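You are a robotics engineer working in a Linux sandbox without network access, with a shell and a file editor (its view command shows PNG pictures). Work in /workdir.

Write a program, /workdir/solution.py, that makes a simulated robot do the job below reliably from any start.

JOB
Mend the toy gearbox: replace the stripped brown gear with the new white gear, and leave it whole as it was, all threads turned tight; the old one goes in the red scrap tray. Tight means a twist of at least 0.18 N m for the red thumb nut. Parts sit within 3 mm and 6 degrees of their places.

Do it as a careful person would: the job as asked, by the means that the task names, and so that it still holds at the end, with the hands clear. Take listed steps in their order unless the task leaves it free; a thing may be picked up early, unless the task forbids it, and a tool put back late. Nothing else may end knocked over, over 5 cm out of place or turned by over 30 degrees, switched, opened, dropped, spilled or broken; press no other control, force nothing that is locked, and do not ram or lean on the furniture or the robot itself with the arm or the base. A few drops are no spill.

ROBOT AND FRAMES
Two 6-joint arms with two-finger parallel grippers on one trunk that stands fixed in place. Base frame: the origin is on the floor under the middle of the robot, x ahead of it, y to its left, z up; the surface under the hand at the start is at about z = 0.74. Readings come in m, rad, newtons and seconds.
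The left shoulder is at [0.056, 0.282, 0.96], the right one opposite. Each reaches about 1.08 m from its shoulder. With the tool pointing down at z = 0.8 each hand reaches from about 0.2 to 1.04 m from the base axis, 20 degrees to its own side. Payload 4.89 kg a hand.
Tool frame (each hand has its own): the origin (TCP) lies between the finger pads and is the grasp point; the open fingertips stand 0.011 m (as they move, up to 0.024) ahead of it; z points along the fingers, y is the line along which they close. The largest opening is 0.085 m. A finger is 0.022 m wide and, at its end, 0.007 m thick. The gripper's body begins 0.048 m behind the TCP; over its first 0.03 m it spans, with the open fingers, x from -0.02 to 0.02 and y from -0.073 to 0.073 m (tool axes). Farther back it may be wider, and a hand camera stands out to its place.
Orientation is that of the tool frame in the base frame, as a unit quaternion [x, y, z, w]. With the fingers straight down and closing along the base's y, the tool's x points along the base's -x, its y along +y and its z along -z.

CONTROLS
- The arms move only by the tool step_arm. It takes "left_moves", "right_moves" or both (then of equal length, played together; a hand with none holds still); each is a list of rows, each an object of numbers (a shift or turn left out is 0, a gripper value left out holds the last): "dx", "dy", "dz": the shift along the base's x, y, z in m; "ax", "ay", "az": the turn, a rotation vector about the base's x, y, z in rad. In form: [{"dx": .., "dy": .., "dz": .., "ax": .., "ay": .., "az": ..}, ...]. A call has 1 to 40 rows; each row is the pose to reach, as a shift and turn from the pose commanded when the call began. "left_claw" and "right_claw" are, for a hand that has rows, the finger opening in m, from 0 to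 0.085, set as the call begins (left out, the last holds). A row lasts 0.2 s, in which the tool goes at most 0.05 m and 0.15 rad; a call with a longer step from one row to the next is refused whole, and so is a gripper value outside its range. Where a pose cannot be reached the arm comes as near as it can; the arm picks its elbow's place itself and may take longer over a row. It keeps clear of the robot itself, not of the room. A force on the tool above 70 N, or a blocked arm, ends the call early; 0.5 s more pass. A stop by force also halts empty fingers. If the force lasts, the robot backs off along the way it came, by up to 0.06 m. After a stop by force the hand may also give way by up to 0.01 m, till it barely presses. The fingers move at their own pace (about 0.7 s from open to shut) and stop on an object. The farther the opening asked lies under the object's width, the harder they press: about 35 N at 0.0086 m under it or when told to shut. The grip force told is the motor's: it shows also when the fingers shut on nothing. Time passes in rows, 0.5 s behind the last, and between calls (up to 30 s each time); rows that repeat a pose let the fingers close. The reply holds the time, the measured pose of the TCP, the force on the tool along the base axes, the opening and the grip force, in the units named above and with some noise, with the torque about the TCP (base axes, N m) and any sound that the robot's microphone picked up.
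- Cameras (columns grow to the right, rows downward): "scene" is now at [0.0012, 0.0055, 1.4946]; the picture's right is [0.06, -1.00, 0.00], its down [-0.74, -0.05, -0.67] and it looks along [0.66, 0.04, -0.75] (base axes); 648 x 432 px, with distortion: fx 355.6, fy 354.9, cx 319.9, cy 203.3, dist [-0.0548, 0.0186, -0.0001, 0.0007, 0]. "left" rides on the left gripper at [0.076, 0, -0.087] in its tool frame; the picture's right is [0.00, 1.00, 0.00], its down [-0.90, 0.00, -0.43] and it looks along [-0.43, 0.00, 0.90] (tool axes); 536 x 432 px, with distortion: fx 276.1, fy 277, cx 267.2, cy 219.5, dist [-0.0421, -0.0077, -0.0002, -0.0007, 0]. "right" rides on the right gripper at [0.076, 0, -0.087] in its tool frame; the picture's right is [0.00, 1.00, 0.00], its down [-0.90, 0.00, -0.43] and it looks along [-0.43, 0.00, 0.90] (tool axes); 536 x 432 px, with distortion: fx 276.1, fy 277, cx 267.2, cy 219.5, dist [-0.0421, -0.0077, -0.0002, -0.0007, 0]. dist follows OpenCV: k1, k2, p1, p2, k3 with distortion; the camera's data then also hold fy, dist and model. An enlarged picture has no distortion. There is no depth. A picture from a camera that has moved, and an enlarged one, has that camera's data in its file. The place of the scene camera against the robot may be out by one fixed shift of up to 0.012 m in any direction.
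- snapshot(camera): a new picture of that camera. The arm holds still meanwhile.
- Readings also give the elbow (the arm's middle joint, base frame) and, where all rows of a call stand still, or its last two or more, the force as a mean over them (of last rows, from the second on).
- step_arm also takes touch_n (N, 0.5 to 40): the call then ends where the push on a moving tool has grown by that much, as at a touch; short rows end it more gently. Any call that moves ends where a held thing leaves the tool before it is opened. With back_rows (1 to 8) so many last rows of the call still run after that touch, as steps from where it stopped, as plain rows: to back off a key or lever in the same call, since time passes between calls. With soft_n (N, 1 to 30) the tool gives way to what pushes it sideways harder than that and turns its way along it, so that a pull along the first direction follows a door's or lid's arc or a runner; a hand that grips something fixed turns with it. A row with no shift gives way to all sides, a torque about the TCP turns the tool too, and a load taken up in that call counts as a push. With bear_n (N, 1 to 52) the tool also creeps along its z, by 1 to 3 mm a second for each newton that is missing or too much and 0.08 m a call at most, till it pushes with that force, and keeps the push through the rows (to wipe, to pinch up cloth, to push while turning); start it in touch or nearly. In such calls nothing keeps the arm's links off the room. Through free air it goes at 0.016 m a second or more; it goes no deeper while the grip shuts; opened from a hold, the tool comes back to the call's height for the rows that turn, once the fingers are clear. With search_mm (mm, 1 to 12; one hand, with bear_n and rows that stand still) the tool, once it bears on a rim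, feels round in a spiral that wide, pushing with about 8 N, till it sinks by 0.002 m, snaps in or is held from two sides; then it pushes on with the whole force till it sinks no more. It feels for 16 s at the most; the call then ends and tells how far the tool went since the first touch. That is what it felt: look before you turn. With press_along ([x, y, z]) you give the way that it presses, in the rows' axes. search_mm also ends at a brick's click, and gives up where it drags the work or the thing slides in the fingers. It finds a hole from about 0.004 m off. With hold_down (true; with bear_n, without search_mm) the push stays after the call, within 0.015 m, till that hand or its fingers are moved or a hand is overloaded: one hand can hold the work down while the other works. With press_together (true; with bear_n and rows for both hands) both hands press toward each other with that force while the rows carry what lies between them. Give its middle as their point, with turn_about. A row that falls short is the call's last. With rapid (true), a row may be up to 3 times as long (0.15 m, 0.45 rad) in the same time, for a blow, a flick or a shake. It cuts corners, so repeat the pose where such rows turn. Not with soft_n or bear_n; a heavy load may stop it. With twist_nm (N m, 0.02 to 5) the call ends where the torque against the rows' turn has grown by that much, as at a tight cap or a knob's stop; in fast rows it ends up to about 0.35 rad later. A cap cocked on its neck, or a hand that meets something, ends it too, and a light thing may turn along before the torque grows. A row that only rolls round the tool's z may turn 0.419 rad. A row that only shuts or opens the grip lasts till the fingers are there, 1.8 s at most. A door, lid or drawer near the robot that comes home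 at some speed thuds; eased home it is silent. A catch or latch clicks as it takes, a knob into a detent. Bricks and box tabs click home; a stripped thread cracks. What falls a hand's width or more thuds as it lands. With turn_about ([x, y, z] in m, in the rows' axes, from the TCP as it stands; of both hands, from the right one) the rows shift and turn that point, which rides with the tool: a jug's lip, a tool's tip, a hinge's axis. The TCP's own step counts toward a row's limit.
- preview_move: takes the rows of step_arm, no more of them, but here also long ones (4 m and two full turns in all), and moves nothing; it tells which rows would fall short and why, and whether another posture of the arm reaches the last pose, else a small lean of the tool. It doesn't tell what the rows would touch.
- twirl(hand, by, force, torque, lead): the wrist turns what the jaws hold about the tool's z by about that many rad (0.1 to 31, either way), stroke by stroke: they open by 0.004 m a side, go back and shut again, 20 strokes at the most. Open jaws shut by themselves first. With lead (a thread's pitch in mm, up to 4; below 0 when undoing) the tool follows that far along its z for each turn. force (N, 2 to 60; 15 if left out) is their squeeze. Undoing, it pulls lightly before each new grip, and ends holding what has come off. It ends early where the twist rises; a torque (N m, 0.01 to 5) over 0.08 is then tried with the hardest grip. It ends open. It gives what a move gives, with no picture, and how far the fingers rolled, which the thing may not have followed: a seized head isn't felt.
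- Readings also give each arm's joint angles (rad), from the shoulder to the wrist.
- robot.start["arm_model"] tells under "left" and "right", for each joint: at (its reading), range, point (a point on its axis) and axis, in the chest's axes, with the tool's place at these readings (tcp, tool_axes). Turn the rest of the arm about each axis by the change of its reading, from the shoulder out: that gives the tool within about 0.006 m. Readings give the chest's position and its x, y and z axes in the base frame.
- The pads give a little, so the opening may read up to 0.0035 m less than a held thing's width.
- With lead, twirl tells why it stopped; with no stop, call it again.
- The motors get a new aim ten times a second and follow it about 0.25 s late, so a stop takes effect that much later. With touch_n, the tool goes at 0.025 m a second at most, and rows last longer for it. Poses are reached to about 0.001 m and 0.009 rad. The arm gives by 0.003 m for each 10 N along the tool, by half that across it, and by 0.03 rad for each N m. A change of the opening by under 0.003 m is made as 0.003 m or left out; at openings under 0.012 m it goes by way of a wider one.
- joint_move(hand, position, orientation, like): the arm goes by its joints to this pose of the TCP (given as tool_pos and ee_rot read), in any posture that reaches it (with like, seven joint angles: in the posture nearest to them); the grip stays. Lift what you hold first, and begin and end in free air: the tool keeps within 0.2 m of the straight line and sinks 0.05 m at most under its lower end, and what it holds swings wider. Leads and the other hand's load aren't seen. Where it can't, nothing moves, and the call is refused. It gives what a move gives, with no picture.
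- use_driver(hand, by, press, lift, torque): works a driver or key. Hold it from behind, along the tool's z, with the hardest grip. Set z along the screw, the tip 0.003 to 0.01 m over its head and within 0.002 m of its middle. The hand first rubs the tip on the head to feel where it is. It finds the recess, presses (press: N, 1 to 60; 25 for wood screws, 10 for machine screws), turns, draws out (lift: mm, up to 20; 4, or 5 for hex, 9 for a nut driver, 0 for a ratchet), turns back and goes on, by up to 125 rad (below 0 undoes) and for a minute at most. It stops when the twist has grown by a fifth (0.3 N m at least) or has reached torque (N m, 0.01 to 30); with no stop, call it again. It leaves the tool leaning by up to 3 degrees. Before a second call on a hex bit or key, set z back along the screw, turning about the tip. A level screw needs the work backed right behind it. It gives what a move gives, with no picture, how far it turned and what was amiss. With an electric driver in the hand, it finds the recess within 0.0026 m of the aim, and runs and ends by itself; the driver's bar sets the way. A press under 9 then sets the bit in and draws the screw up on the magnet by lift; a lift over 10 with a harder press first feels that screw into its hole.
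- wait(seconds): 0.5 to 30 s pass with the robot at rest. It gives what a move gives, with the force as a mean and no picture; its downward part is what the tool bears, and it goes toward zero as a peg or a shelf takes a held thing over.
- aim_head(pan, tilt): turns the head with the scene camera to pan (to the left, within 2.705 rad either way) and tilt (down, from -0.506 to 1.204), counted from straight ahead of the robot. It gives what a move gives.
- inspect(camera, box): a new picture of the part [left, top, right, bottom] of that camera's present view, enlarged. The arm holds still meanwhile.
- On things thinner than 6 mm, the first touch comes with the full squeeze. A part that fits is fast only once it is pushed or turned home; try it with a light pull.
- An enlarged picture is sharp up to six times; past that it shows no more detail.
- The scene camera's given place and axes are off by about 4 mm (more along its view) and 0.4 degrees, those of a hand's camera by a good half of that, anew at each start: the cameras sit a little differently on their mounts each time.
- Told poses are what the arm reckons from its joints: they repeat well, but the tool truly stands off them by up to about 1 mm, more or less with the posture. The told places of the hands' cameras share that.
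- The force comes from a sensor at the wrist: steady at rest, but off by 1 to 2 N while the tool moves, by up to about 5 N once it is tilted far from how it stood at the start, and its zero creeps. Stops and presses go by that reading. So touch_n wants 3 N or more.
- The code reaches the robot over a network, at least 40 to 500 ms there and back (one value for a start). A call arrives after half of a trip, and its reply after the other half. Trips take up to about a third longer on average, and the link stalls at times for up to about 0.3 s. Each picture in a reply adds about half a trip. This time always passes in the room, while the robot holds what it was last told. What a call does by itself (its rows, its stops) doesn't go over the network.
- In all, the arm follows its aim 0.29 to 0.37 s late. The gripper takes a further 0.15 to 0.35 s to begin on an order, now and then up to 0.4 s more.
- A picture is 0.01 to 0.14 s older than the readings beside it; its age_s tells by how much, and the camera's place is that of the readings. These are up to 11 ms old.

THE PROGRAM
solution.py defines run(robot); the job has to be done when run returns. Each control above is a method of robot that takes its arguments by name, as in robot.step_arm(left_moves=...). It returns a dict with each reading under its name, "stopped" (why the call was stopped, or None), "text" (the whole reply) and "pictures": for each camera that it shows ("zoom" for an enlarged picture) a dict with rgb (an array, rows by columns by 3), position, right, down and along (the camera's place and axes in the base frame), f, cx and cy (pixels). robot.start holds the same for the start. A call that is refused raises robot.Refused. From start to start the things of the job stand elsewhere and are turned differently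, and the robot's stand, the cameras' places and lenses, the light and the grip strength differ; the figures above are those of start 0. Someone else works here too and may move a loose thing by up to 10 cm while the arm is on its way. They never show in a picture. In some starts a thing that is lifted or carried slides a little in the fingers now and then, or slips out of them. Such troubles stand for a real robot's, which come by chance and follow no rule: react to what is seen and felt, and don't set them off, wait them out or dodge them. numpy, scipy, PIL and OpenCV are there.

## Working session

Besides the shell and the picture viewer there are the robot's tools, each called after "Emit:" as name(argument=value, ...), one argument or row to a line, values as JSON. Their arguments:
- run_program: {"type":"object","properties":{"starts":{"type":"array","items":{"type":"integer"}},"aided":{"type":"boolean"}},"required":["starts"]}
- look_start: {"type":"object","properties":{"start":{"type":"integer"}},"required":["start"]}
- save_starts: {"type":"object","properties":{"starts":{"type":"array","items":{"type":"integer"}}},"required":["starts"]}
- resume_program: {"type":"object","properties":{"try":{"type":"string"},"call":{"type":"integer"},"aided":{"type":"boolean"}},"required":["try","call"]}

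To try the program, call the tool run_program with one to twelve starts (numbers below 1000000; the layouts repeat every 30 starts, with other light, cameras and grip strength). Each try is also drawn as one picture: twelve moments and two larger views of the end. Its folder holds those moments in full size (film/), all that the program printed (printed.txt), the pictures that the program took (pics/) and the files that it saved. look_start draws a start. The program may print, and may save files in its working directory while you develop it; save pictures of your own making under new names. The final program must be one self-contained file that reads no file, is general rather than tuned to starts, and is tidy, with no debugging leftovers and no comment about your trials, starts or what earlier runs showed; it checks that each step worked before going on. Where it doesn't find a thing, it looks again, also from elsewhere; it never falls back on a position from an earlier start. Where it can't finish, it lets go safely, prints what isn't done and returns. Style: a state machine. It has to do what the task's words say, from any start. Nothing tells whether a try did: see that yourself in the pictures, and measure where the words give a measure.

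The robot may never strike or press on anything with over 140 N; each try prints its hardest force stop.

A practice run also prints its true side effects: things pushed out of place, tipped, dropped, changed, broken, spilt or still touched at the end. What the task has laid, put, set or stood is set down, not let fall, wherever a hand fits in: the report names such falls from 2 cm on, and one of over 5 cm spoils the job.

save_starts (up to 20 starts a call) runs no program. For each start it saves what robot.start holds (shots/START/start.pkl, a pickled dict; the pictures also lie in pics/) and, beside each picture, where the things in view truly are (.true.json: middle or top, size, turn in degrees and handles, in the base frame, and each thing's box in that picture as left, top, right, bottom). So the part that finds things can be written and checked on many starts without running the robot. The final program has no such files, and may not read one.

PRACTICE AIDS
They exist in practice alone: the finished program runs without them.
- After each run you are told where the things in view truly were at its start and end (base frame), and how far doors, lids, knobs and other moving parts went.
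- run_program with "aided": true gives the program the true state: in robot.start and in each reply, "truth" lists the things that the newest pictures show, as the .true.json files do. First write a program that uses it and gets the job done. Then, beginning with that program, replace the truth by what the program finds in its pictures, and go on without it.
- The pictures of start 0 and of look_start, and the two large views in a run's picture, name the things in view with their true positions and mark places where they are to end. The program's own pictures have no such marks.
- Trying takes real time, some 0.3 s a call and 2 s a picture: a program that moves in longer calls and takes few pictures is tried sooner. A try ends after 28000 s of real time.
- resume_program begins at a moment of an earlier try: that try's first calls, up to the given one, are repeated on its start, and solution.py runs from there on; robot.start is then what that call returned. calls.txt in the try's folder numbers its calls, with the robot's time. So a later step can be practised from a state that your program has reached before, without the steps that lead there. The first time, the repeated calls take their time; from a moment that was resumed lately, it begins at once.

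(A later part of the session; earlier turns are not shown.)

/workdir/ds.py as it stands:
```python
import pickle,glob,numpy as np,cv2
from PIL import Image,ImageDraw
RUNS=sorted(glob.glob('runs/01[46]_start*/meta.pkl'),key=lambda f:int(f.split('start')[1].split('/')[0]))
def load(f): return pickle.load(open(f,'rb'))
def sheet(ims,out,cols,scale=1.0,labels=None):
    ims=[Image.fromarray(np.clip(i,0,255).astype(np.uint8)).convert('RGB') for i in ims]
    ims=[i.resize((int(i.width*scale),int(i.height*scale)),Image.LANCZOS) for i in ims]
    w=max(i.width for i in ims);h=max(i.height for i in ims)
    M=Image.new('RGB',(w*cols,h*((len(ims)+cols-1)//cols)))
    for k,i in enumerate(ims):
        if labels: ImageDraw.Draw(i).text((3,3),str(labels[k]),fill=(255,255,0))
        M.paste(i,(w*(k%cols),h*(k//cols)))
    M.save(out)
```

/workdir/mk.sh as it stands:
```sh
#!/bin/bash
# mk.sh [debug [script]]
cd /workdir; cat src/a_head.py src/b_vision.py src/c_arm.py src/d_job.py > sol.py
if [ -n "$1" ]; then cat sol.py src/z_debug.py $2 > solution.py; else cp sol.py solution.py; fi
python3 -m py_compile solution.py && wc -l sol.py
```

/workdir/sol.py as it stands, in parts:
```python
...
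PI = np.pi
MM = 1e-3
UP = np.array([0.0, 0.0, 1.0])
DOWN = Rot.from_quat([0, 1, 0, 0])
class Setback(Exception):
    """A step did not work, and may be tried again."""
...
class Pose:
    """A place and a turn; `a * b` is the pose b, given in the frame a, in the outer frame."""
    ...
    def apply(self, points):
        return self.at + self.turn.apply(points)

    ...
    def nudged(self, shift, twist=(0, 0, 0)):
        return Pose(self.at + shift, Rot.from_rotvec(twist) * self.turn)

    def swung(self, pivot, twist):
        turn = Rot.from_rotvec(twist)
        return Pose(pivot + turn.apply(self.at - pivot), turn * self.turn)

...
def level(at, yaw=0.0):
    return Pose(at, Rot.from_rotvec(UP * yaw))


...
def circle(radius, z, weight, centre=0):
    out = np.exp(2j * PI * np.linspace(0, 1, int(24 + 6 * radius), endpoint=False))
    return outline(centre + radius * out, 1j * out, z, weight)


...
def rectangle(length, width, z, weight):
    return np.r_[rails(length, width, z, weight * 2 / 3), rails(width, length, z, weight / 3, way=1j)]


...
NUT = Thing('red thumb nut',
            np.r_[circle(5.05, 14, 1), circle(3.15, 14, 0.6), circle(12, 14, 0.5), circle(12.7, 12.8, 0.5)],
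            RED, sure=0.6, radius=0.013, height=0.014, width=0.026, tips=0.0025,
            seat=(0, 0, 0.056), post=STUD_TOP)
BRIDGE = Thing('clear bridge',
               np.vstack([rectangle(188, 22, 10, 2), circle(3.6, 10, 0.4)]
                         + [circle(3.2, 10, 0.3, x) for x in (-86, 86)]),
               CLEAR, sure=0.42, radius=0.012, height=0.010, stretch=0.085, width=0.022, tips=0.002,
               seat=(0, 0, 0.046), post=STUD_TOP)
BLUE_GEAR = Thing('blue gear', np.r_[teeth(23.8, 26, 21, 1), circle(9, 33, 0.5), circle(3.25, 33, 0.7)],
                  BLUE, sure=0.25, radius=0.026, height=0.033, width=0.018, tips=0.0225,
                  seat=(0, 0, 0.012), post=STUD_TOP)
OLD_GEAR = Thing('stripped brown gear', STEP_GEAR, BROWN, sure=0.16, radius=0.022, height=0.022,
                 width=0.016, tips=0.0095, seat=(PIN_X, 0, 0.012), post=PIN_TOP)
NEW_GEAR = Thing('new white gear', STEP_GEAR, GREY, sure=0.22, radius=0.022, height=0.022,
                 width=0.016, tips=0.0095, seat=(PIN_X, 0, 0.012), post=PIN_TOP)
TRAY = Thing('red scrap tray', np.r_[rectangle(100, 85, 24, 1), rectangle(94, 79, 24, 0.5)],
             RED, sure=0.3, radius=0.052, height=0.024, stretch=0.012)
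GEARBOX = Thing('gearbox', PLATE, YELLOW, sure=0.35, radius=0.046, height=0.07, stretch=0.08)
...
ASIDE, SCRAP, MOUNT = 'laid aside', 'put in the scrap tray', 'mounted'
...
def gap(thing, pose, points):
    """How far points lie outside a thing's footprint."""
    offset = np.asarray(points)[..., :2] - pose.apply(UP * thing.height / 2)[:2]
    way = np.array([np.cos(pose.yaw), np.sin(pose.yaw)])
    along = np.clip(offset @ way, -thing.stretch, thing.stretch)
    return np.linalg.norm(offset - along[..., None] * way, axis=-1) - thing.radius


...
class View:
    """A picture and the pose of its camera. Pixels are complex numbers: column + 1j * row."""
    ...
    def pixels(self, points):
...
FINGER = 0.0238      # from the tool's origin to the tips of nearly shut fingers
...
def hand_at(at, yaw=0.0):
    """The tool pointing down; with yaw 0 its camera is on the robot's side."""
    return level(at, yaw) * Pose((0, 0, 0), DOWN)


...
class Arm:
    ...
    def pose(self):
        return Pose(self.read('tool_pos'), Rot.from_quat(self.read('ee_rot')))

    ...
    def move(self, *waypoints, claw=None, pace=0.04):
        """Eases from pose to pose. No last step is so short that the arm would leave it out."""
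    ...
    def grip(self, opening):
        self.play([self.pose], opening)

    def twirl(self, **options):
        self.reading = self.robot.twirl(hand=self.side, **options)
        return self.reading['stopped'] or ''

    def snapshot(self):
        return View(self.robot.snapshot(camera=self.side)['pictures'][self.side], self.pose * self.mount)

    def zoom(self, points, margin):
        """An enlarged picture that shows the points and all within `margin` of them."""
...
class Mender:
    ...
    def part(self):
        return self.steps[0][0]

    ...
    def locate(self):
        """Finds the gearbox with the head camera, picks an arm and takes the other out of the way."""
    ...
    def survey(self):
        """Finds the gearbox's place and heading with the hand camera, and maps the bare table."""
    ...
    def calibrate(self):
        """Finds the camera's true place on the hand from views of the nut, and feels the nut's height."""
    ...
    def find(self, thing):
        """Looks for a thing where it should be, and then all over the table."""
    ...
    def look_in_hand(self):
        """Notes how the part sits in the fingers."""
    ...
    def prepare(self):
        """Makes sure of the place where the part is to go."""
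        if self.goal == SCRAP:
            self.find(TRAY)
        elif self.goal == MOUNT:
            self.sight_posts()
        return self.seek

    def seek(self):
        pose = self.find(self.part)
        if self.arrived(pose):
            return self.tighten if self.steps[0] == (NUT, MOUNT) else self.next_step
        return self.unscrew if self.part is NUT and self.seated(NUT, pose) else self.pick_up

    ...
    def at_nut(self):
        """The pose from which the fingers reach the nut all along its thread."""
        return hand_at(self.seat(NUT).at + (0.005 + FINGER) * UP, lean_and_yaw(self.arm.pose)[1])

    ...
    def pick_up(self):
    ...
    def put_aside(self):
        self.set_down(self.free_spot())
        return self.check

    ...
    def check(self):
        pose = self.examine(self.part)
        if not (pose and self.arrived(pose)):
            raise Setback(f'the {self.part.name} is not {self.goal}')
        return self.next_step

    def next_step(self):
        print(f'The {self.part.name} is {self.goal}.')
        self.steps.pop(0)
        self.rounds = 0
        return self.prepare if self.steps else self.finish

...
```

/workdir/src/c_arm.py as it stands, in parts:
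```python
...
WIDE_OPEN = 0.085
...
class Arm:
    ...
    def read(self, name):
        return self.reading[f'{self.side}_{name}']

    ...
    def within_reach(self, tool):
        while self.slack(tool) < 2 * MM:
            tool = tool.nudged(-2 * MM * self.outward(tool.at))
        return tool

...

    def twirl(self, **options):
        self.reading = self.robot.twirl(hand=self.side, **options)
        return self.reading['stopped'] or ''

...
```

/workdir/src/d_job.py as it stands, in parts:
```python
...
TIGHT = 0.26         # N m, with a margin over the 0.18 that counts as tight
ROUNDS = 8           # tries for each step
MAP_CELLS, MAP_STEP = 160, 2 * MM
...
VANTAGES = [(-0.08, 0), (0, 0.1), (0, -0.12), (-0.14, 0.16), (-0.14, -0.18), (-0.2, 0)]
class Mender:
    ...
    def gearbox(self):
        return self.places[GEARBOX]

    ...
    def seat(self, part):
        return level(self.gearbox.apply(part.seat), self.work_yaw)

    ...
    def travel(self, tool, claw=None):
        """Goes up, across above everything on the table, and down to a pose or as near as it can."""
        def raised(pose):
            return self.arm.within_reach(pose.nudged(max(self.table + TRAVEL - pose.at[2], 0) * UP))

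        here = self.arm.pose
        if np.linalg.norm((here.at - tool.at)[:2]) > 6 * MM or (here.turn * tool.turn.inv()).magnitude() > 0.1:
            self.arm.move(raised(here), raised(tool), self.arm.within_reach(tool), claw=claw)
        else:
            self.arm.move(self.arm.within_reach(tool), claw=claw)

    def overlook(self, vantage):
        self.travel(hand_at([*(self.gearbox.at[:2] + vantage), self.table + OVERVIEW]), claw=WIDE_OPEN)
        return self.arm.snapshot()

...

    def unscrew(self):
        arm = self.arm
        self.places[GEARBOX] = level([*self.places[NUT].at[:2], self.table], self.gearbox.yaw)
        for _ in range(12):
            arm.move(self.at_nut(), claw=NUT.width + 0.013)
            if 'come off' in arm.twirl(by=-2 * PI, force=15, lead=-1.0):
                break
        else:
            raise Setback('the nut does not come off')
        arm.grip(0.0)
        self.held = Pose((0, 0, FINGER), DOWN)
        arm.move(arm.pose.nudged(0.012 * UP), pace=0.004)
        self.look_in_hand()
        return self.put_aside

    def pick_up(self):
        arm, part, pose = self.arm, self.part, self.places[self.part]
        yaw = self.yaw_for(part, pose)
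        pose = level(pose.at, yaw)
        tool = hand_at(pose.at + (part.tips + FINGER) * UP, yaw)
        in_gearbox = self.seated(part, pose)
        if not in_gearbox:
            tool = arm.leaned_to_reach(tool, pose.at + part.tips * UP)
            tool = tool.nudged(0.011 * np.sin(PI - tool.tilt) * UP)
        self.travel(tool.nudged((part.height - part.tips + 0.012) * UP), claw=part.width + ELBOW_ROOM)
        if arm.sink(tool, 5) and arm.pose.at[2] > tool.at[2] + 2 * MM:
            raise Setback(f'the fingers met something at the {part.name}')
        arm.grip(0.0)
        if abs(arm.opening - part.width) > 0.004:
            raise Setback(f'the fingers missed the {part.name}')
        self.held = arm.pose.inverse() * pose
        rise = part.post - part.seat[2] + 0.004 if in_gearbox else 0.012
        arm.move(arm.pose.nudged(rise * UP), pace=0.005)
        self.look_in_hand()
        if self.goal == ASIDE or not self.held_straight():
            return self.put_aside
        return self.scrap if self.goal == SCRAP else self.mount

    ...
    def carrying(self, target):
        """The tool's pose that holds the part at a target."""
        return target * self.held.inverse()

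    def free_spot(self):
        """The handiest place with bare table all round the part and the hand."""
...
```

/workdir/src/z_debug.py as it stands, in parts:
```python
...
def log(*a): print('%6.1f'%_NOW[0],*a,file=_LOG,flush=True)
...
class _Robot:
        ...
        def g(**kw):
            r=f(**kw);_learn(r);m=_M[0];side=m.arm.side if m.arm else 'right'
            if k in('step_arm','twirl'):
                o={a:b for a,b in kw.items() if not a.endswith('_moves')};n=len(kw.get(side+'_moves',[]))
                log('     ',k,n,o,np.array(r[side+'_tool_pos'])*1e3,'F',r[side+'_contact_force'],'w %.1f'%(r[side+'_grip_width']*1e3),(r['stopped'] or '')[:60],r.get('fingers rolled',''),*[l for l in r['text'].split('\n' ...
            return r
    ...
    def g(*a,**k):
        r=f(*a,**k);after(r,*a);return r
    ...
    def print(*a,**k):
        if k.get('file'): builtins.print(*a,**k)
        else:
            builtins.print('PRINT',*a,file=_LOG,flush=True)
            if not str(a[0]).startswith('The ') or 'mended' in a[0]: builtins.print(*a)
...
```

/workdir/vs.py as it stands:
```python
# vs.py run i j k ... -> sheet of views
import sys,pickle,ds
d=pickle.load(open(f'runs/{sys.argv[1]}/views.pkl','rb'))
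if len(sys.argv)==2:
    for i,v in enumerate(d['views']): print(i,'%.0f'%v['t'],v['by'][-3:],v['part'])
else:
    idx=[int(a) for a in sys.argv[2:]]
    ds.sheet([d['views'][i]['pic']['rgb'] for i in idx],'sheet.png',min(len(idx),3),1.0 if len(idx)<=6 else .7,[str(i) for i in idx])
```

View /workdir/sheet.png

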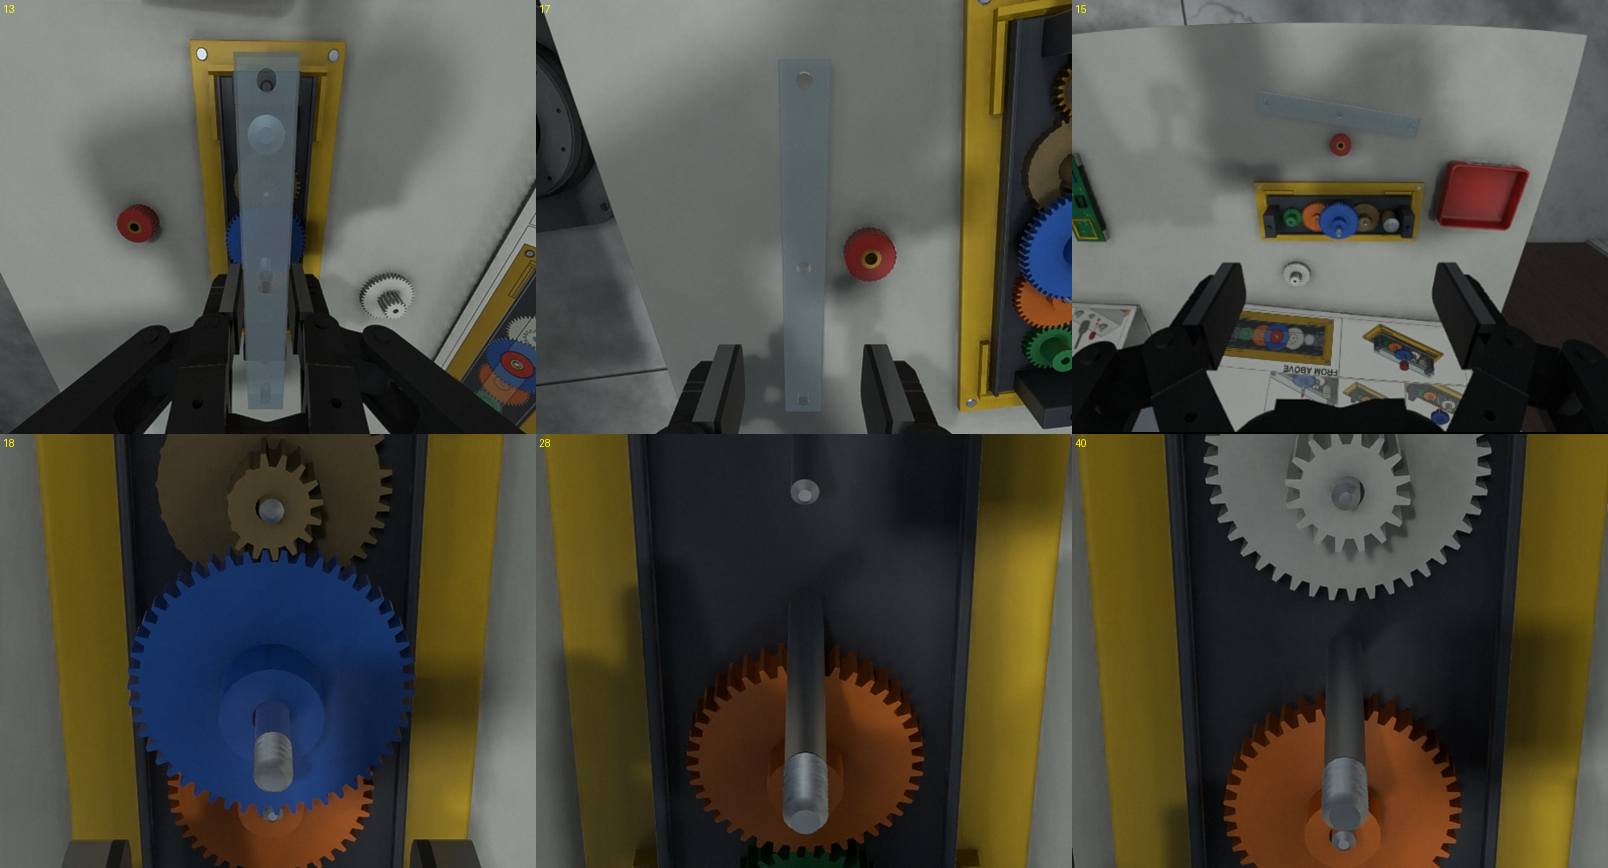

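```bash
cd /workdir && python3 - <<'EOF'
import pickle,ds,numpy as np,cv2
ims=[]
for run in ('018_start12','018_start1','018_start6'):
    d=pickle.load(open(f'runs/{run}/views.pkl','rb'))
    vs=[v for v in d['views'] if v['part']=='clear bridge' and v['by'][-1]=='recognise' and v['truth']['clear bridge']['centre'][2]<0.76]
    v=vs[2] if run=='018_start12' else vs[-1]
    im=np.float32(v['pic']['rgb'])[30:430,200:340]
    im=np.clip((im-im.mean())*3+128,0,255)
    ims.append(cv2.resize(im,None,fx=2.4,fy=2.4,interpolation=cv2.INTER_CUBIC)); print(v['truth']['clear bridge'])
ds.sheet(ims,'sheet.png',3)
EOF
```

```text
{'name': 'clear bridge', 'centre': [0.545, -0.13, 0.745], 'size': [0.188, 0.022, 0.01], 'yaw': -99.0, 'tilt': 180, 'foot_top_z': [0.74, 0.75]}
{'name': 'clear bridge', 'centre': [0.574, -0.129, 0.745], 'size': [0.188, 0.022, 0.01], 'yaw': -89.0, 'tilt': 0, 'foot_top_z': [0.74, 0.75]}
{'name': 'clear bridge', 'centre': [0.574, -0.203, 0.745], 'size': [0.188, 0.022, 0.01], 'yaw': -90.0, 'tilt': 0, 'foot_top_z': [0.74, 0.75]}
```

View /workdir/sheet.png

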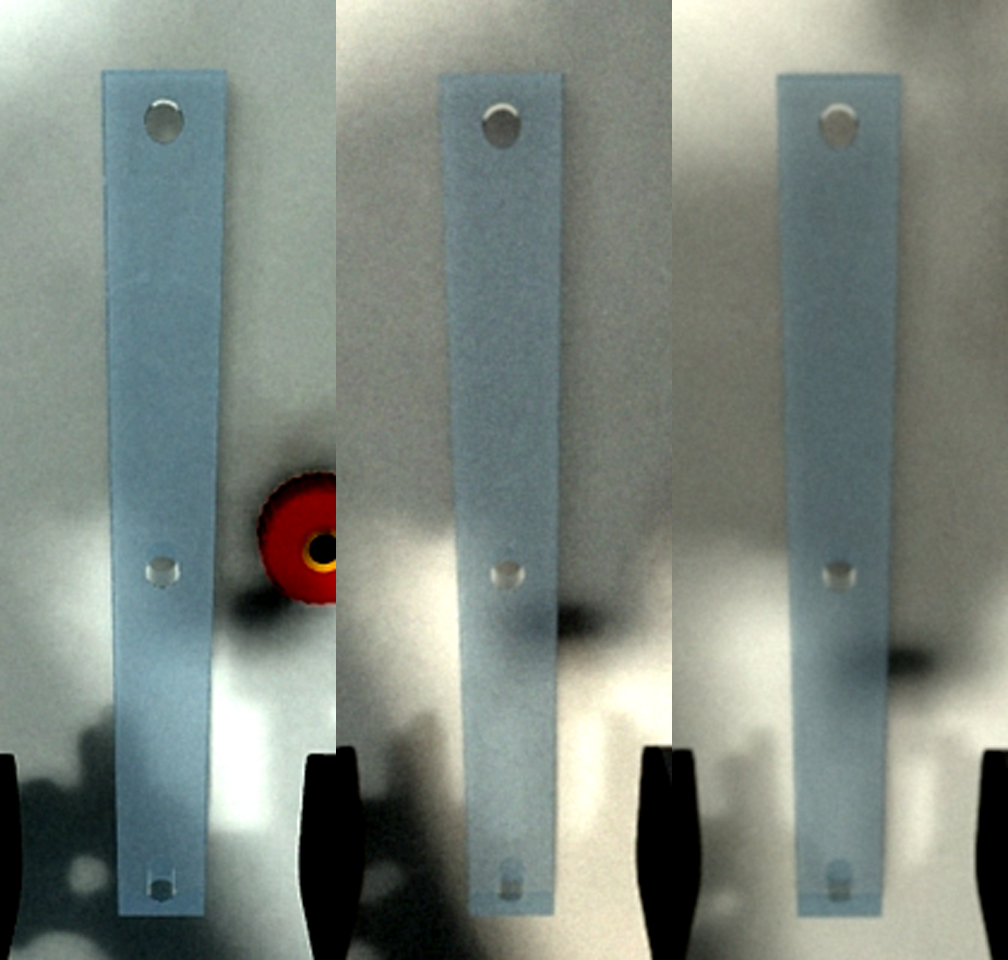

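```bash
cd /workdir && cat > x1.py <<'EOF'

def _weigh(m,tag):
    r=m.robot.wait(seconds=1.0); log('WEIGH',tag,r[m.arm.side+'_contact_force'])
def _show(m,name):
    from PIL import Image
    arm=m.arm; back=arm.pose
    arm.move(hand_at(back.at*[1,1,0]+[0,0,1.0]))
    L=Arm(m.robot,'left'); L.reading=arm.reading
    L.move(hand_at([0.6,0.14,1.05]).nudged(0,[-PI/2,0,0]),claw=0.085)
    arm.reading=L.reading
    cam=L.pose*L.mount
    for k,(a,b) in enumerate([(PI/2,0),(PI/2-0.6,0.3),(0.2,0.5)]):
        t=hand_at([0,0,0],b).nudged(0,[a,0,0]); p=(t*m.held).apply(UP*m.part.height/2)
        tgt=cam.at+[0,-0.17,0]
        arm.move(t.nudged(tgt-p)); L.reading=arm.reading
        v=L.zoom(tgt,m.part.radius+.008)
        Image.fromarray(v.picture['rgb']).save(f'under_{name}_{k}.png')
    arm.move(hand_at(back.at*[1,1,0]+[0,0,1.0]))
def _script(m):
    m.locate();m.survey();m.calibrate();m.find(NUT)
    arm=m.arm
    for k in range(7):
        arm.move(m.at_nut(),claw=NUT.width+0.013)
        arm.twirl(by=-2*PI,force=15)
        arm.snapshot(); log('NUT',_T['red thumb nut'],_T['gearbox case']['centre'])
        if k in (2,6):
            arm.move(m.at_nut(),claw=NUT.width+0.013)
            _weigh(m,'open');_weigh(m,'open');arm.grip(0.0);_weigh(m,'shut')
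            p=arm.pose
            for h in (2,4):
                arm.move(p.nudged(h*1.05*MM*UP));_weigh(m,'up');_weigh(m,'up')
            arm.snapshot(); log('NUT',_T['red thumb nut'],_T['gearbox case']['centre'])
            if k==2: arm.move(p); arm.grip(0.039)
    m.held=Pose((0,0,FINGER),DOWN); arm.move(arm.pose.nudged(0.012*UP),pace=0.004); m.look_in_hand()
    _show(m,'nut'); m.put_aside(); m.check(); m.next_step()
    for name in ('bridge','blue','brown'):
        m.prepare();m.seek();s=m.pick_up();_show(m,name);s();m.check();m.next_step()
EOF
./mk.sh debug x1.py
```

```text
1015 sol.py
```

Emit:
run_program(
  starts=[4],
  aided=true,
)

```text
start 4: the program ran to its end; ended at 519 s after 164 calls; force stops 0; side effects: none; picture: runs/019_start4/film.png
truly, at the start (base frame, m): gearbox case middle [0.672, -0.13, 0.776], turned -90.0 degrees; new white gear middle [0.762, -0.187, 0.751], turned -118.0 degrees; orange gear middle [0.672, -0.158, 0.759], turned -90.0 degrees; green gear middle [0.672, -0.191, 0.762], turned -90.0 degrees; blue gear middle [0.672, -0.13, 0.768], turned -90.0 degrees; clear bridge middle [0.672, -0.13, 0.791], turned -90.0 degrees; red thumb nut middle [0.672, -0.13, 0.803], turned -90.0 degrees; stripped brown gear middle [0.672, -0.096, 0.763], turned -90.0 degrees; scrap tray top [0.537, -0.009, 0.744], turned -62.0 degrees; red lamp lens middle [0.537, -0.505, 0.747], turned -90.0 degrees; circuit board middle [0.652, -0.495, 0.748], turned 0.0 degrees; green power button middle [0.537, -0.56, 0.752], turned -90.0 degrees; red scrap tray middle [0.537, -0.009, 0.752], turned -62.0 degrees; handset case middle [0.547, -0.68, 0.748], turned -90.0 degrees
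truly, at the end (base frame, m): gearbox case middle [0.672, -0.129, 0.776], turned -90.0 degrees; new white gear middle [0.762, -0.187, 0.751], turned -118.0 degrees; orange gear middle [0.673, -0.158, 0.759], turned -90.0 degrees; green gear middle [0.673, -0.191, 0.762], turned -90.0 degrees; blue gear middle [0.63, 0.042, 0.756], turned -90.0 degrees; clear bridge middle [0.525, -0.209, 0.745], turned -90.0 degrees; red thumb nut middle [0.577, -0.136, 0.747], turned 73.0 degrees; stripped brown gear middle [0.536, -0.01, 0.755], turned -96.0 degrees; scrap tray top [0.537, -0.009, 0.744], turned -62.0 degrees; red scrap tray middle [0.537, -0.009, 0.752], turned -62.0 degrees
```

```bash
cd /workdir && grep -E "twirl|WEIGH|NUT " runs/019_start4/log.txt | cut -c1-200 | sed "s/'size.*'yaw'/yaw/"; python3 - <<'EOF'
import ds,numpy as np
from PIL import Image
ims=[np.array(Image.open(f'runs/019_start4/under_{n}_{k}.png')) for k in range(3) for n in ('nut','bridge','blue','brown')]
ds.sheet([255*(i/255.)**.7 for i in ims],'sheet.png',4,.8)
EOF
```

```text
  74.2       twirl 0 {'hand': 'right', 'by': -6.283185307179586, 'force': 15} [ 671.2 -130.   826.2] F [-0.2, 0.6, 0.0] w 38.9  -6.283
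  74.2 NUT {'name': 'red thumb nut', 'centre': [0.672, -0.13, 0.804], yaw: -90.0, 'tilt': 0, 'foot_top_z': [0.797, 0.811]} [0.672, -0.13, 0.776]
 105.9       twirl 0 {'hand': 'right', 'by': -6.283185307179586, 'force': 15} [ 671.3 -128.9  828.2] F [-0.1, 0.1, 0.3] w 38.9  -6.283
 105.9 NUT {'name': 'red thumb nut', 'centre': [0.672, -0.13, 0.805], yaw: -90.0, 'tilt': 0, 'foot_top_z': [0.798, 0.812]} [0.672, -0.13, 0.776]
 137.7       twirl 0 {'hand': 'right', 'by': -6.283185307179586, 'force': 15} [ 671.5 -129.3  826.3] F [-0.3, 1.0, 0.4] w 38.9  -6.283
 137.7 NUT {'name': 'red thumb nut', 'centre': [0.672, -0.13, 0.806], yaw: -90.0, 'tilt': 0, 'foot_top_z': [0.799, 0.813]} [0.672, -0.13, 0.776]
 141.5 WEIGH open [-0.1, 1.0, 0.0]
 143.4 WEIGH open [-0.2, 0.9, 0.3]
 147.2 WEIGH shut [-0.2, 0.9, 0.6]
 150.4 WEIGH up [-0.2, 0.9, -1.4]
 152.3 WEIGH up [-0.2, 1.2, -1.5]
 155.5 WEIGH up [-0.3, 0.8, -2.0]
 157.4 WEIGH up [-0.2, 0.9, -2.1]
 157.4 NUT {'name': 'red thumb nut', 'centre': [0.672, -0.13, 0.811], yaw: -90.0, 'tilt': 0, 'foot_top_z': [0.804, 0.818]} [0.672, -0.13, 0.781]
 191.7       twirl 0 {'hand': 'right', 'by': -6.283185307179586, 'force': 15} [ 672.6 -130.6  825.7] F [0.1, 1.2, -0.3] w 38.9  -6.283
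 191.7 NUT {'name': 'red thumb nut', 'centre': [0.673, -0.129, 0.807], yaw: -90.0, 'tilt': 0, 'foot_top_z': [0.8, 0.814]} [0.673, -0.129, 0.776]
 223.2       twirl 0 {'hand': 'right', 'by': -6.283185307179586, 'force': 15} [ 671.8 -130.   826.5] F [-0.2, 0.5, -1.1] w 38.9  -6.283
 223.2 NUT {'name': 'red thumb nut', 'centre': [0.672, -0.13, 0.808], yaw: -90.0, 'tilt': 0, 'foot_top_z': [0.801, 0.815]} [0.672, -0.13, 0.776]
 254.6       twirl 0 {'hand': 'right', 'by': -6.283185307179586, 'force': 15} [ 672.2 -129.9  828.4] F [0.4, 1.0, -0.6] w 38.9  -6.283
 254.6 NUT {'name': 'red thumb nut', 'centre': [0.672, -0.13, 0.809], yaw: -91.0, 'tilt': 0, 'foot_top_z': [0.802, 0.816]} [0.672, -0.13, 0.776]
 287.3       twirl 0 {'hand': 'right', 'by': -6.283185307179586, 'force': 15} [ 672.3 -129.2  823.8] F [0.1, 0.3, -0.8] w 38.9  -6.283
 287.3 NUT {'name': 'red thumb nut', 'centre': [0.672, -0.129, 0.809], yaw: -90.0, 'tilt': 0, 'foot_top_z': [0.802, 0.816]} [0.673, -0.129, 0.776]
 291.2 WEIGH open [0.0, 0.6, -0.4]
 293.2 WEIGH open [0.0, 0.4, -0.8]
 297.0 WEIGH shut [0.3, 0.5, -0.5]
 300.1 WEIGH up [-0.3, 0.9, -0.6]
 302.1 WEIGH up [-0.3, 0.6, -0.5]
 305.3 WEIGH up [-0.7, 0.5, -0.7]
 307.2 WEIGH up [-0.6, 0.4, -0.8]
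 307.2 NUT {'name': 'red thumb nut', 'centre': [0.672, -0.129, 0.813], yaw: -90.0, 'tilt': 0, 'foot_top_z': [0.806, 0.82]} [0.673, -0.129, 0.776]
```

View /workdir/sheet.png

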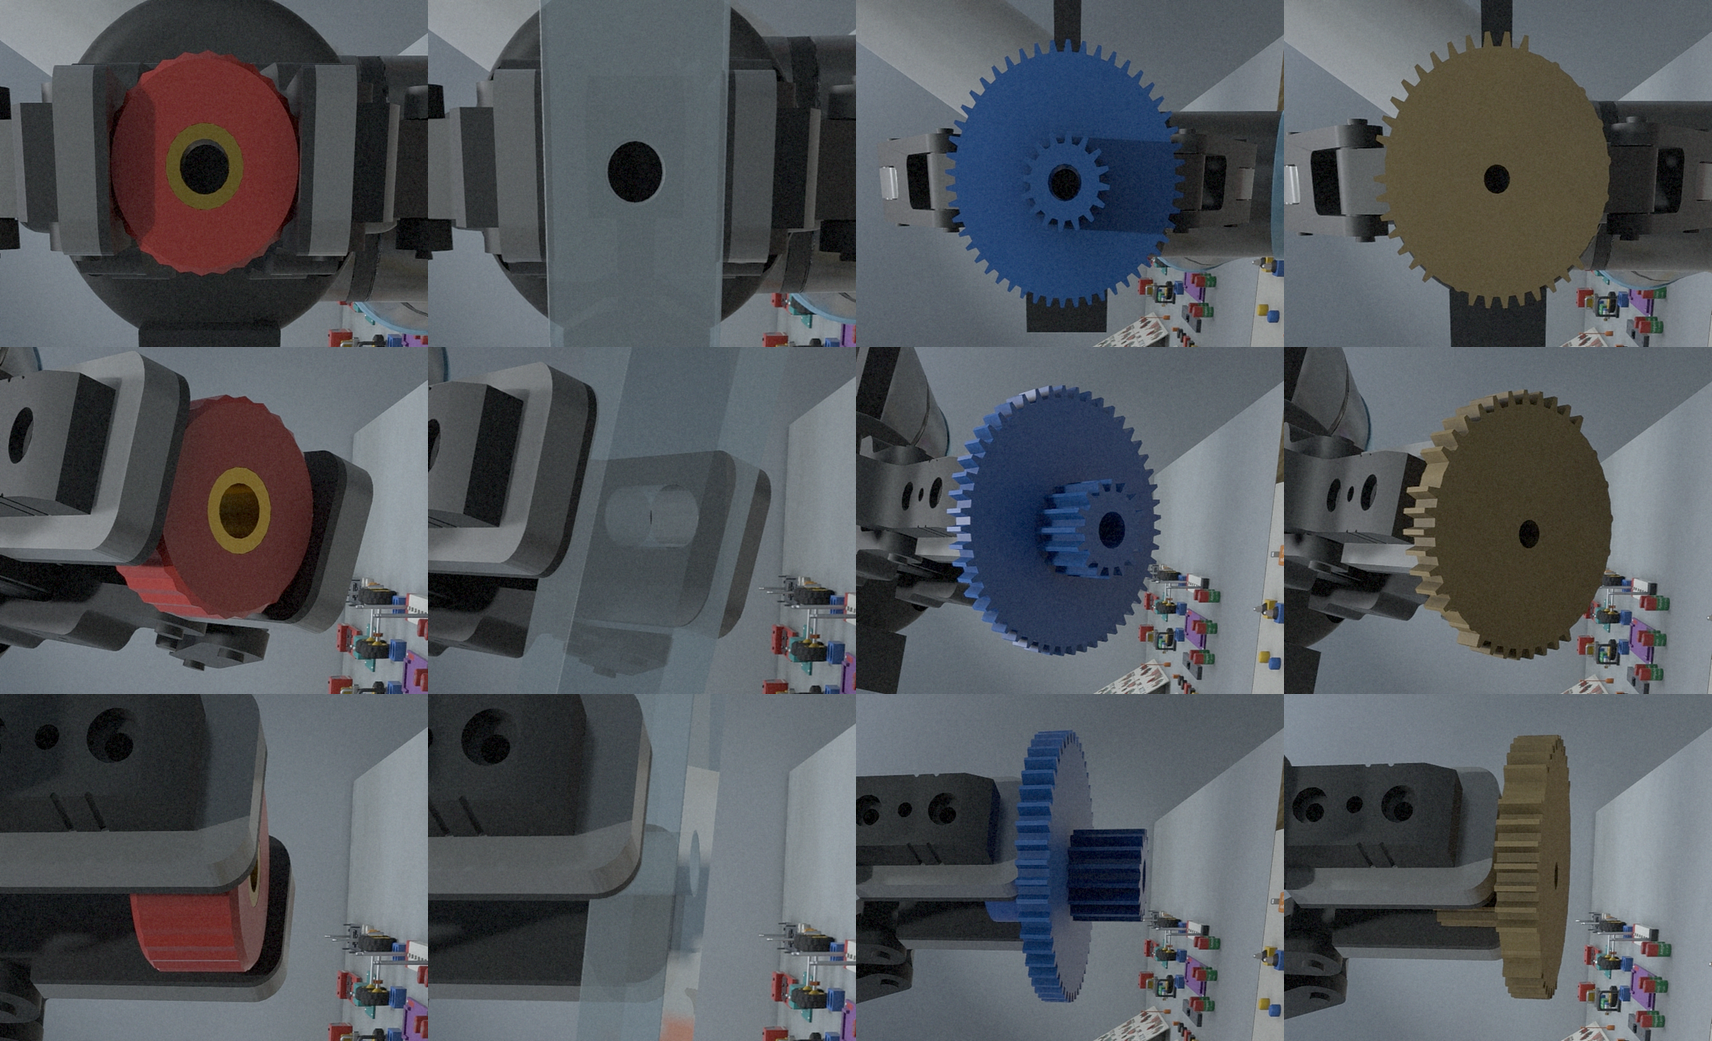

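```bash
cd /workdir && for d in runs/017_start3 runs/018_start12 runs/018_start25; do echo $d; grep -B5 "held thing left" $d/log.txt | grep -v "PRINT\|recover\|pin_down" | cut -c1-130; done; python3 vs.py 018_start5 | sed -n 20,28p
```

```text
runs/017_start3
 294.7   HAND red thumb nut [-0.23 -0.07 25.52] err [-0.32  0.09 -0.72] tilt 0.5/0 yaw 159.3/158.0 at [0.722, -0.129, 0.826]
 294.7 STATE put_aside red thumb nut 
 294.7   SPOT red thumb nut [-96.7   17.49   0.  ]
 304.3       step_arm 40 {} [ 634.6 -114.4  862.3] F [0.1, 0.1, 0.1] w 26.1  
 307.7       step_arm 12 {} [ 625.3 -112.7  801. ] F [-0.3, 0.4, 0.1] w 26.1  
 309.3       step_arm 17 {'touch_n': 3.5} [ 624.7 -111.7  788.9] F [0.0, 0.1, 0.6] w 0.0 stopped in row 5 (right hand): the held t
runs/018_start12
 279.3   HAND red thumb nut [-0.48  0.06 23.21] err [-0.58  0.42  0.49] tilt 0.3/0 yaw 169.2/170.0 at [0.672, -0.13, 0.826]
 279.3 STATE put_aside red thumb nut 
 279.3   SPOT red thumb nut [-93.79  -0.42   0.  ]
 288.3       step_arm 40 {} [ 590.2 -129.1  861.6] F [-0.3, 0.0, 0.1] w 25.9  
 290.5       step_arm 14 {} [ 579.8 -129.   861.7] F [0.6, 0.4, 0.1] w 0.0 stopped in row 9 (right hand): the held thing left the 
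--
 304.1       step_arm 7 {} [ 672.3 -129.6  837.2] F [-0.5, 0.3, -0.3] w 22.1  
 304.1   HAND clear bridge [ 0.38 -0.06 26.35] err [ 0.16 -0.29 -0.16] tilt 0.0/0 yaw -89.5/-90.0 at [0.672, -0.129, 0.816]
 304.1 STATE put_aside clear bridge 
 304.1   SPOT clear bridge [-145.79   -0.42    0.  ]
 305.8       step_arm 10 {} [ 607.1 -129.7  861.6] F [0.5, 0.5, -0.1] w 0.0 stopped in row 4 (right hand): the held thing left the
runs/018_start25
 313.7       step_arm 7 {} [ 771.1 -130.1  837. ] F [-0.7, 0.3, -0.9] w 22.0  
 313.7   HAND clear bridge [-0.18 -0.2  26.62] err [-0.14 -0.32 -0.62] tilt 0.0/0 yaw -90.2/-90.0 at [0.771, -0.13, 0.816]
 313.7 STATE put_aside clear bridge 
 313.7   SPOT clear bridge [-146.98  111.73    0.  ]
 316.6       step_arm 12 {} [624.3 -17.9 851. ] F [-0.4, -0.1, -0.3] w 0.0 stopped in row 10 (right hand): the held thing left the
19 354 ['prepare', 'find', 'recognise'] stripped brown gear
20 358 ['find', 'examine', 'recognise'] stripped brown gear
21 364 ['find', 'examine', 'recognise'] stripped brown gear
22 372 ['run', 'pick_up', 'look_in_hand'] stripped brown gear
23 379 ['scrap', 'examine', 'recognise'] stripped brown gear
24 398 ['find', 'examine', 'recognise'] stripped brown gear
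25 402 ['find', 'examine', 'recognise'] stripped brown gear
26 410 ['run', 'pick_up', 'look_in_hand'] stripped brown gear
27 415 ['scrap', 'examine', 'recognise'] stripped brown gear
```

```bash
cd /workdir && ls runs/019_start4 runs/019_start4/film | head -50 | tr '\n' ' '; cat > ov.py <<'EOF'
import pickle,numpy as np,cv2,ds,sol
from sol import *
def V(v): return View(v['pic'],Pose(v['cam'][0],Rot.from_quat(v['cam'][1])))
def draw(view,pts,scale=1,img=None,col=(255,0,255)):
    if img is None: img=cv2.resize(np.uint8(255*(view.rgb/255)**.7),None,fx=scale,fy=scale,interpolation=cv2.INTER_CUBIC)
    for p in view.pixels(pts):
        cv2.circle(img,(int((p.real+.5)*scale),int((p.imag+.5)*scale)),1 if scale>1.5 else 0,col,-1)
    return img
EOF
python3 - <<'EOF'
from ov import *
d=pickle.load(open('runs/018_start1/views.pkl','rb'))
ims=[]
for i,v in enumerate(d['views']):
    if v['by'][-1]=='overlook' and i>15:
        view=V(v); g=level([.722,-.13,.74],-PI/2)
        S=np.r_[rectangle(188,56,15,1),circle(12.5,32,1,61.5),circle(20,19,1,28.5),circle(10,40,1,-61),rectangle(16,30,46,1)+[.086,0,0,0,0,0,0],rectangle(16,30,46,1)-[.086,0,0,0,0,0,0]]
        im=draw(view,g.apply(S[:,:3]),6); c=view.pixels(g.apply([0,0,.02]))*6
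        ims.append(im[int(c.imag)-250:int(c.imag)+250,int(c.real)-650:int(c.real)+650]); print(i,view.camera.at-g.at)
ds.sheet(ims[:2],'sheet.png',1)
EOF
```

```text
runs/019_start4: calls.txt film film.png log.txt pics printed.txt solution.py under_blue_0.png under_blue_1.png under_blue_2.png under_bridge_0.png under_bridge_1.png under_bridge_2.png under_brown_0.png under_brown_1.png under_brown_2.png under_nut_0.png under_nut_1.png under_nut_2.png views.pkl  runs/019_start4/film: 00_0s.png 01_20s.png 02_34s.png 03_51s.png 04_138s.png 05_154s.png 06_223s.png 07_287s.png 08_342s.png 09_405s.png 10_450s.png 11_519s.png 18 [-0.15351188  0.00208836  0.34820995]
26 [-0.15441391 -0.00038202  0.34830789]
47 [-0.15368249  0.00143498  0.34805908]
```

View /workdir/sheet.png

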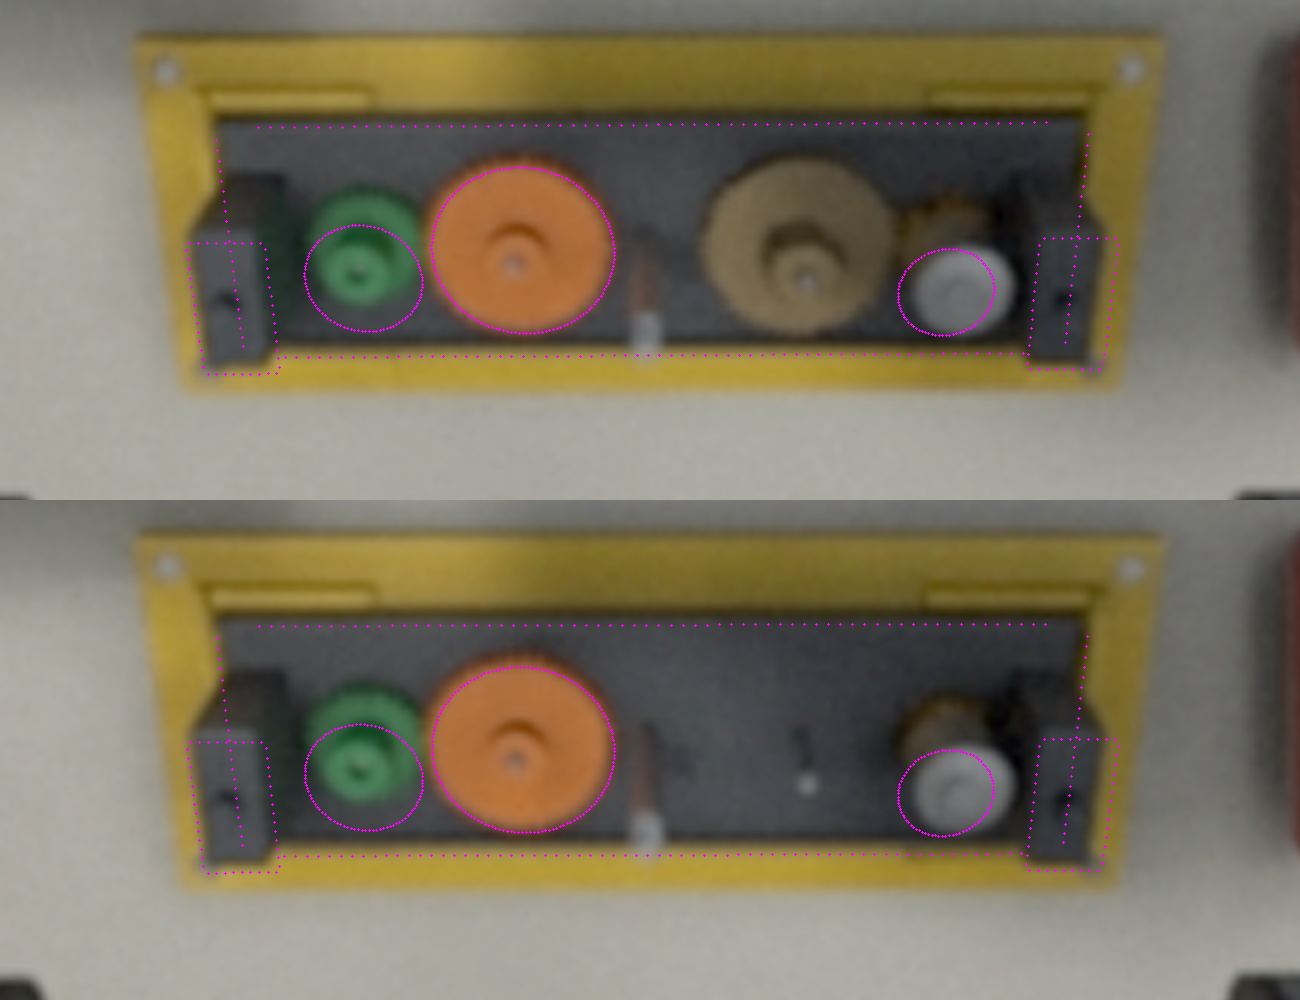

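```bash
cd /workdir && python3 - <<'EOF'
import re
s=open('src/d_job.py').read()
old=s[s.index("    def unscrew(self):"):s.index("    def pick_up(self):")]
new='''    def unscrew(self):
        """Turns the nut all along its thread, and tells by the weight whether it is free."""
        arm = self.arm
        self.places[GEARBOX] = level([*self.places[NUT].at[:2], self.table], self.gearbox.yaw)
        for turns in (THREAD_TURNS, 2, 2, 2):
            for _ in range(turns):
                arm.move(self.at_nut(), claw=NUT.width + 0.013)
                arm.twirl(by=-2 * PI, force=20)
            arm.move(self.at_nut(), claw=NUT.width + 0.013)
            arm.grip(0.0)
            if abs(arm.opening - NUT.width) > 0.004:
                raise Setback('the fingers missed the nut')
            before = arm.load()
            arm.move(arm.pose.nudged(0.0035 * UP))
            if arm.load() - before < CASE_WEIGHT / 2:
                break
            arm.move(self.at_nut())
        else:
            raise Setback('the nut does not come off')
        self.held = Pose((0, 0, FINGER), DOWN)
        arm.move(arm.pose.nudged(0.012 * UP), pace=0.004)
        self.look_in_hand()
        return self.put_aside

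'''
s=s.replace(old,new)
s=s.replace("ROUNDS = 8 ","THREAD_TURNS = 7     # one more than it takes\nCASE_WEIGHT = 2.3    # N\nROUNDS = 8 ")
s=s.replace("            self.arm.move(raised(here), raised(tool), self.arm.within_reach(tool), claw=claw)","            self.arm.move(raised(here), raised(tool), self.arm.within_reach(tool), claw=claw,\n                          pace=0.02 if self.held else 0.04)")
open('src/d_job.py','w').write(s)
s=open('src/c_arm.py').read()
s=s.replace('''    def twirl(self, **options):''','''    def load(self):
        """The downward force on the tool at rest, from a zero that creeps."""
        self.reading = self.robot.wait(seconds=1.5)
        return -self.read('contact_force')[2]

    def twirl(self, **options):''')
open('src/c_arm.py','w').write(s)
EOF
cat > x2.py <<'EOF'

_SAMPLES=[]
def _record(m,part,rng,kind):
    m.held=None; m.places.pop(part,None)
    m.overlook(VANTAGES[0]); wide=len(_VIEWS)-1
    t=_T[part.name]; c=np.array(t['centre'])
    log('SAMPLE',kind,part.name,(c-m.gearbox.at)*1e3,t['tilt'],t['yaw'])
    if c[2]<0.7 or np.linalg.norm(c-m.gearbox.at)>0.4: return None
    clue=c+np.r_[rng.uniform(-.01,.01,2),0]; clue[2]=m.table+(0.03 if gap(GEARBOX,m.gearbox,clue)<0 else 0.015)
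    ids=[]
    for off in [(-0.08,0),(-0.02,0.11),(-0.02,-0.11)]:
        m.travel(hand_at(np.r_[clue[:2]+off,m.table+0.2]),WIDE_OPEN)
        m.arm.zoom(clue,part.radius+part.stretch+0.025); ids.append(len(_VIEWS)-1)
    _SAMPLES.append(dict(kind=kind,part=part.name,wide=wide,views=ids,clue=clue,truth=dict(_T[part.name]),gearbox=(m.gearbox.at,m.gearbox.yaw),places={k.name:(p.at,p.yaw) for k,p in m.places.items()}))
    pickle.dump(_SAMPLES,open('samples.pkl','wb'))
    m.places[part]=level([c[0],c[1],m.table],np.radians(t['yaw']))
    return c
def _script(m):
    seed=int(abs(m.robot.start['right_tool_pos'][0])*1e4); rng=np.random.default_rng(seed)
    m.locate();m.survey();m.calibrate()
    arm=m.arm; mode=seed%12
    parts=[NUT,BRIDGE,BLUE_GEAR,OLD_GEAR,NEW_GEAR]
    m.steps=[(p,ASIDE) for p in parts]+[(NUT,MOUNT)]
    log('MODE',mode)
    try: m.find(TRAY)
    except GiveUp: pass
    try: m.find(NEW_GEAR)
    except GiveUp: pass
    first=[9,9,9,9,9,0,0,1,1,2,2,3][mode]
    for k,part in enumerate(parts):
        try:
            m.find(part)
            m.unscrew() if part is NUT else m.pick_up()
            if first==9:
                spot=m.free_spot(); a=rng.uniform(0.9,2.3)
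                if part is BRIDGE:
                    tool=m.carrying(spot.nudged(0.07*UP)); tool=tool.swung(spot.at+0.07*UP,[0,-rng.uniform(.7,1.0),0])
                    m.travel(m.carrying(spot.nudged(0.1*UP))); arm.move(tool)
                else:
                    m.travel(hand_at(spot.at+0.2*UP,PI/2))
                    tool=hand_at(spot.at+(0.07 if a<1.4 else 0.17)*UP,PI/2).nudged(0,[a,0,0]); arm.move(tool.nudged((m.table+0.2-tool.at[2])*UP)); arm.move(tool)
                arm.grip(0.08); arm.move(arm.pose.nudged((m.table+0.2-arm.pose.at[2])*UP)); arm.move(hand_at(arm.pose.at,PI/2))
                _record(m,part,rng,'table')
            elif k>=first:
                tgt=m.seat(part).at*[1,1,0]+[-rng.uniform(0.004,0.04),rng.uniform(-.03,.03),m.table+0.078]
                m.travel(m.carrying(level(tgt,m.work_yaw))); arm.grip(arm.opening+0.012)
                _record(m,part,rng,'box')
            else:
                m.put_aside()
        except (Setback,GiveUp) as e:
            log('FAILED',part.name,e); m.held=None; arm.grip(0.06); arm.move(arm.pose.nudged(0.05*UP))
        m.steps.pop(0)
EOF
./mk.sh debug x2.py
```

```text
1032 sol.py
```

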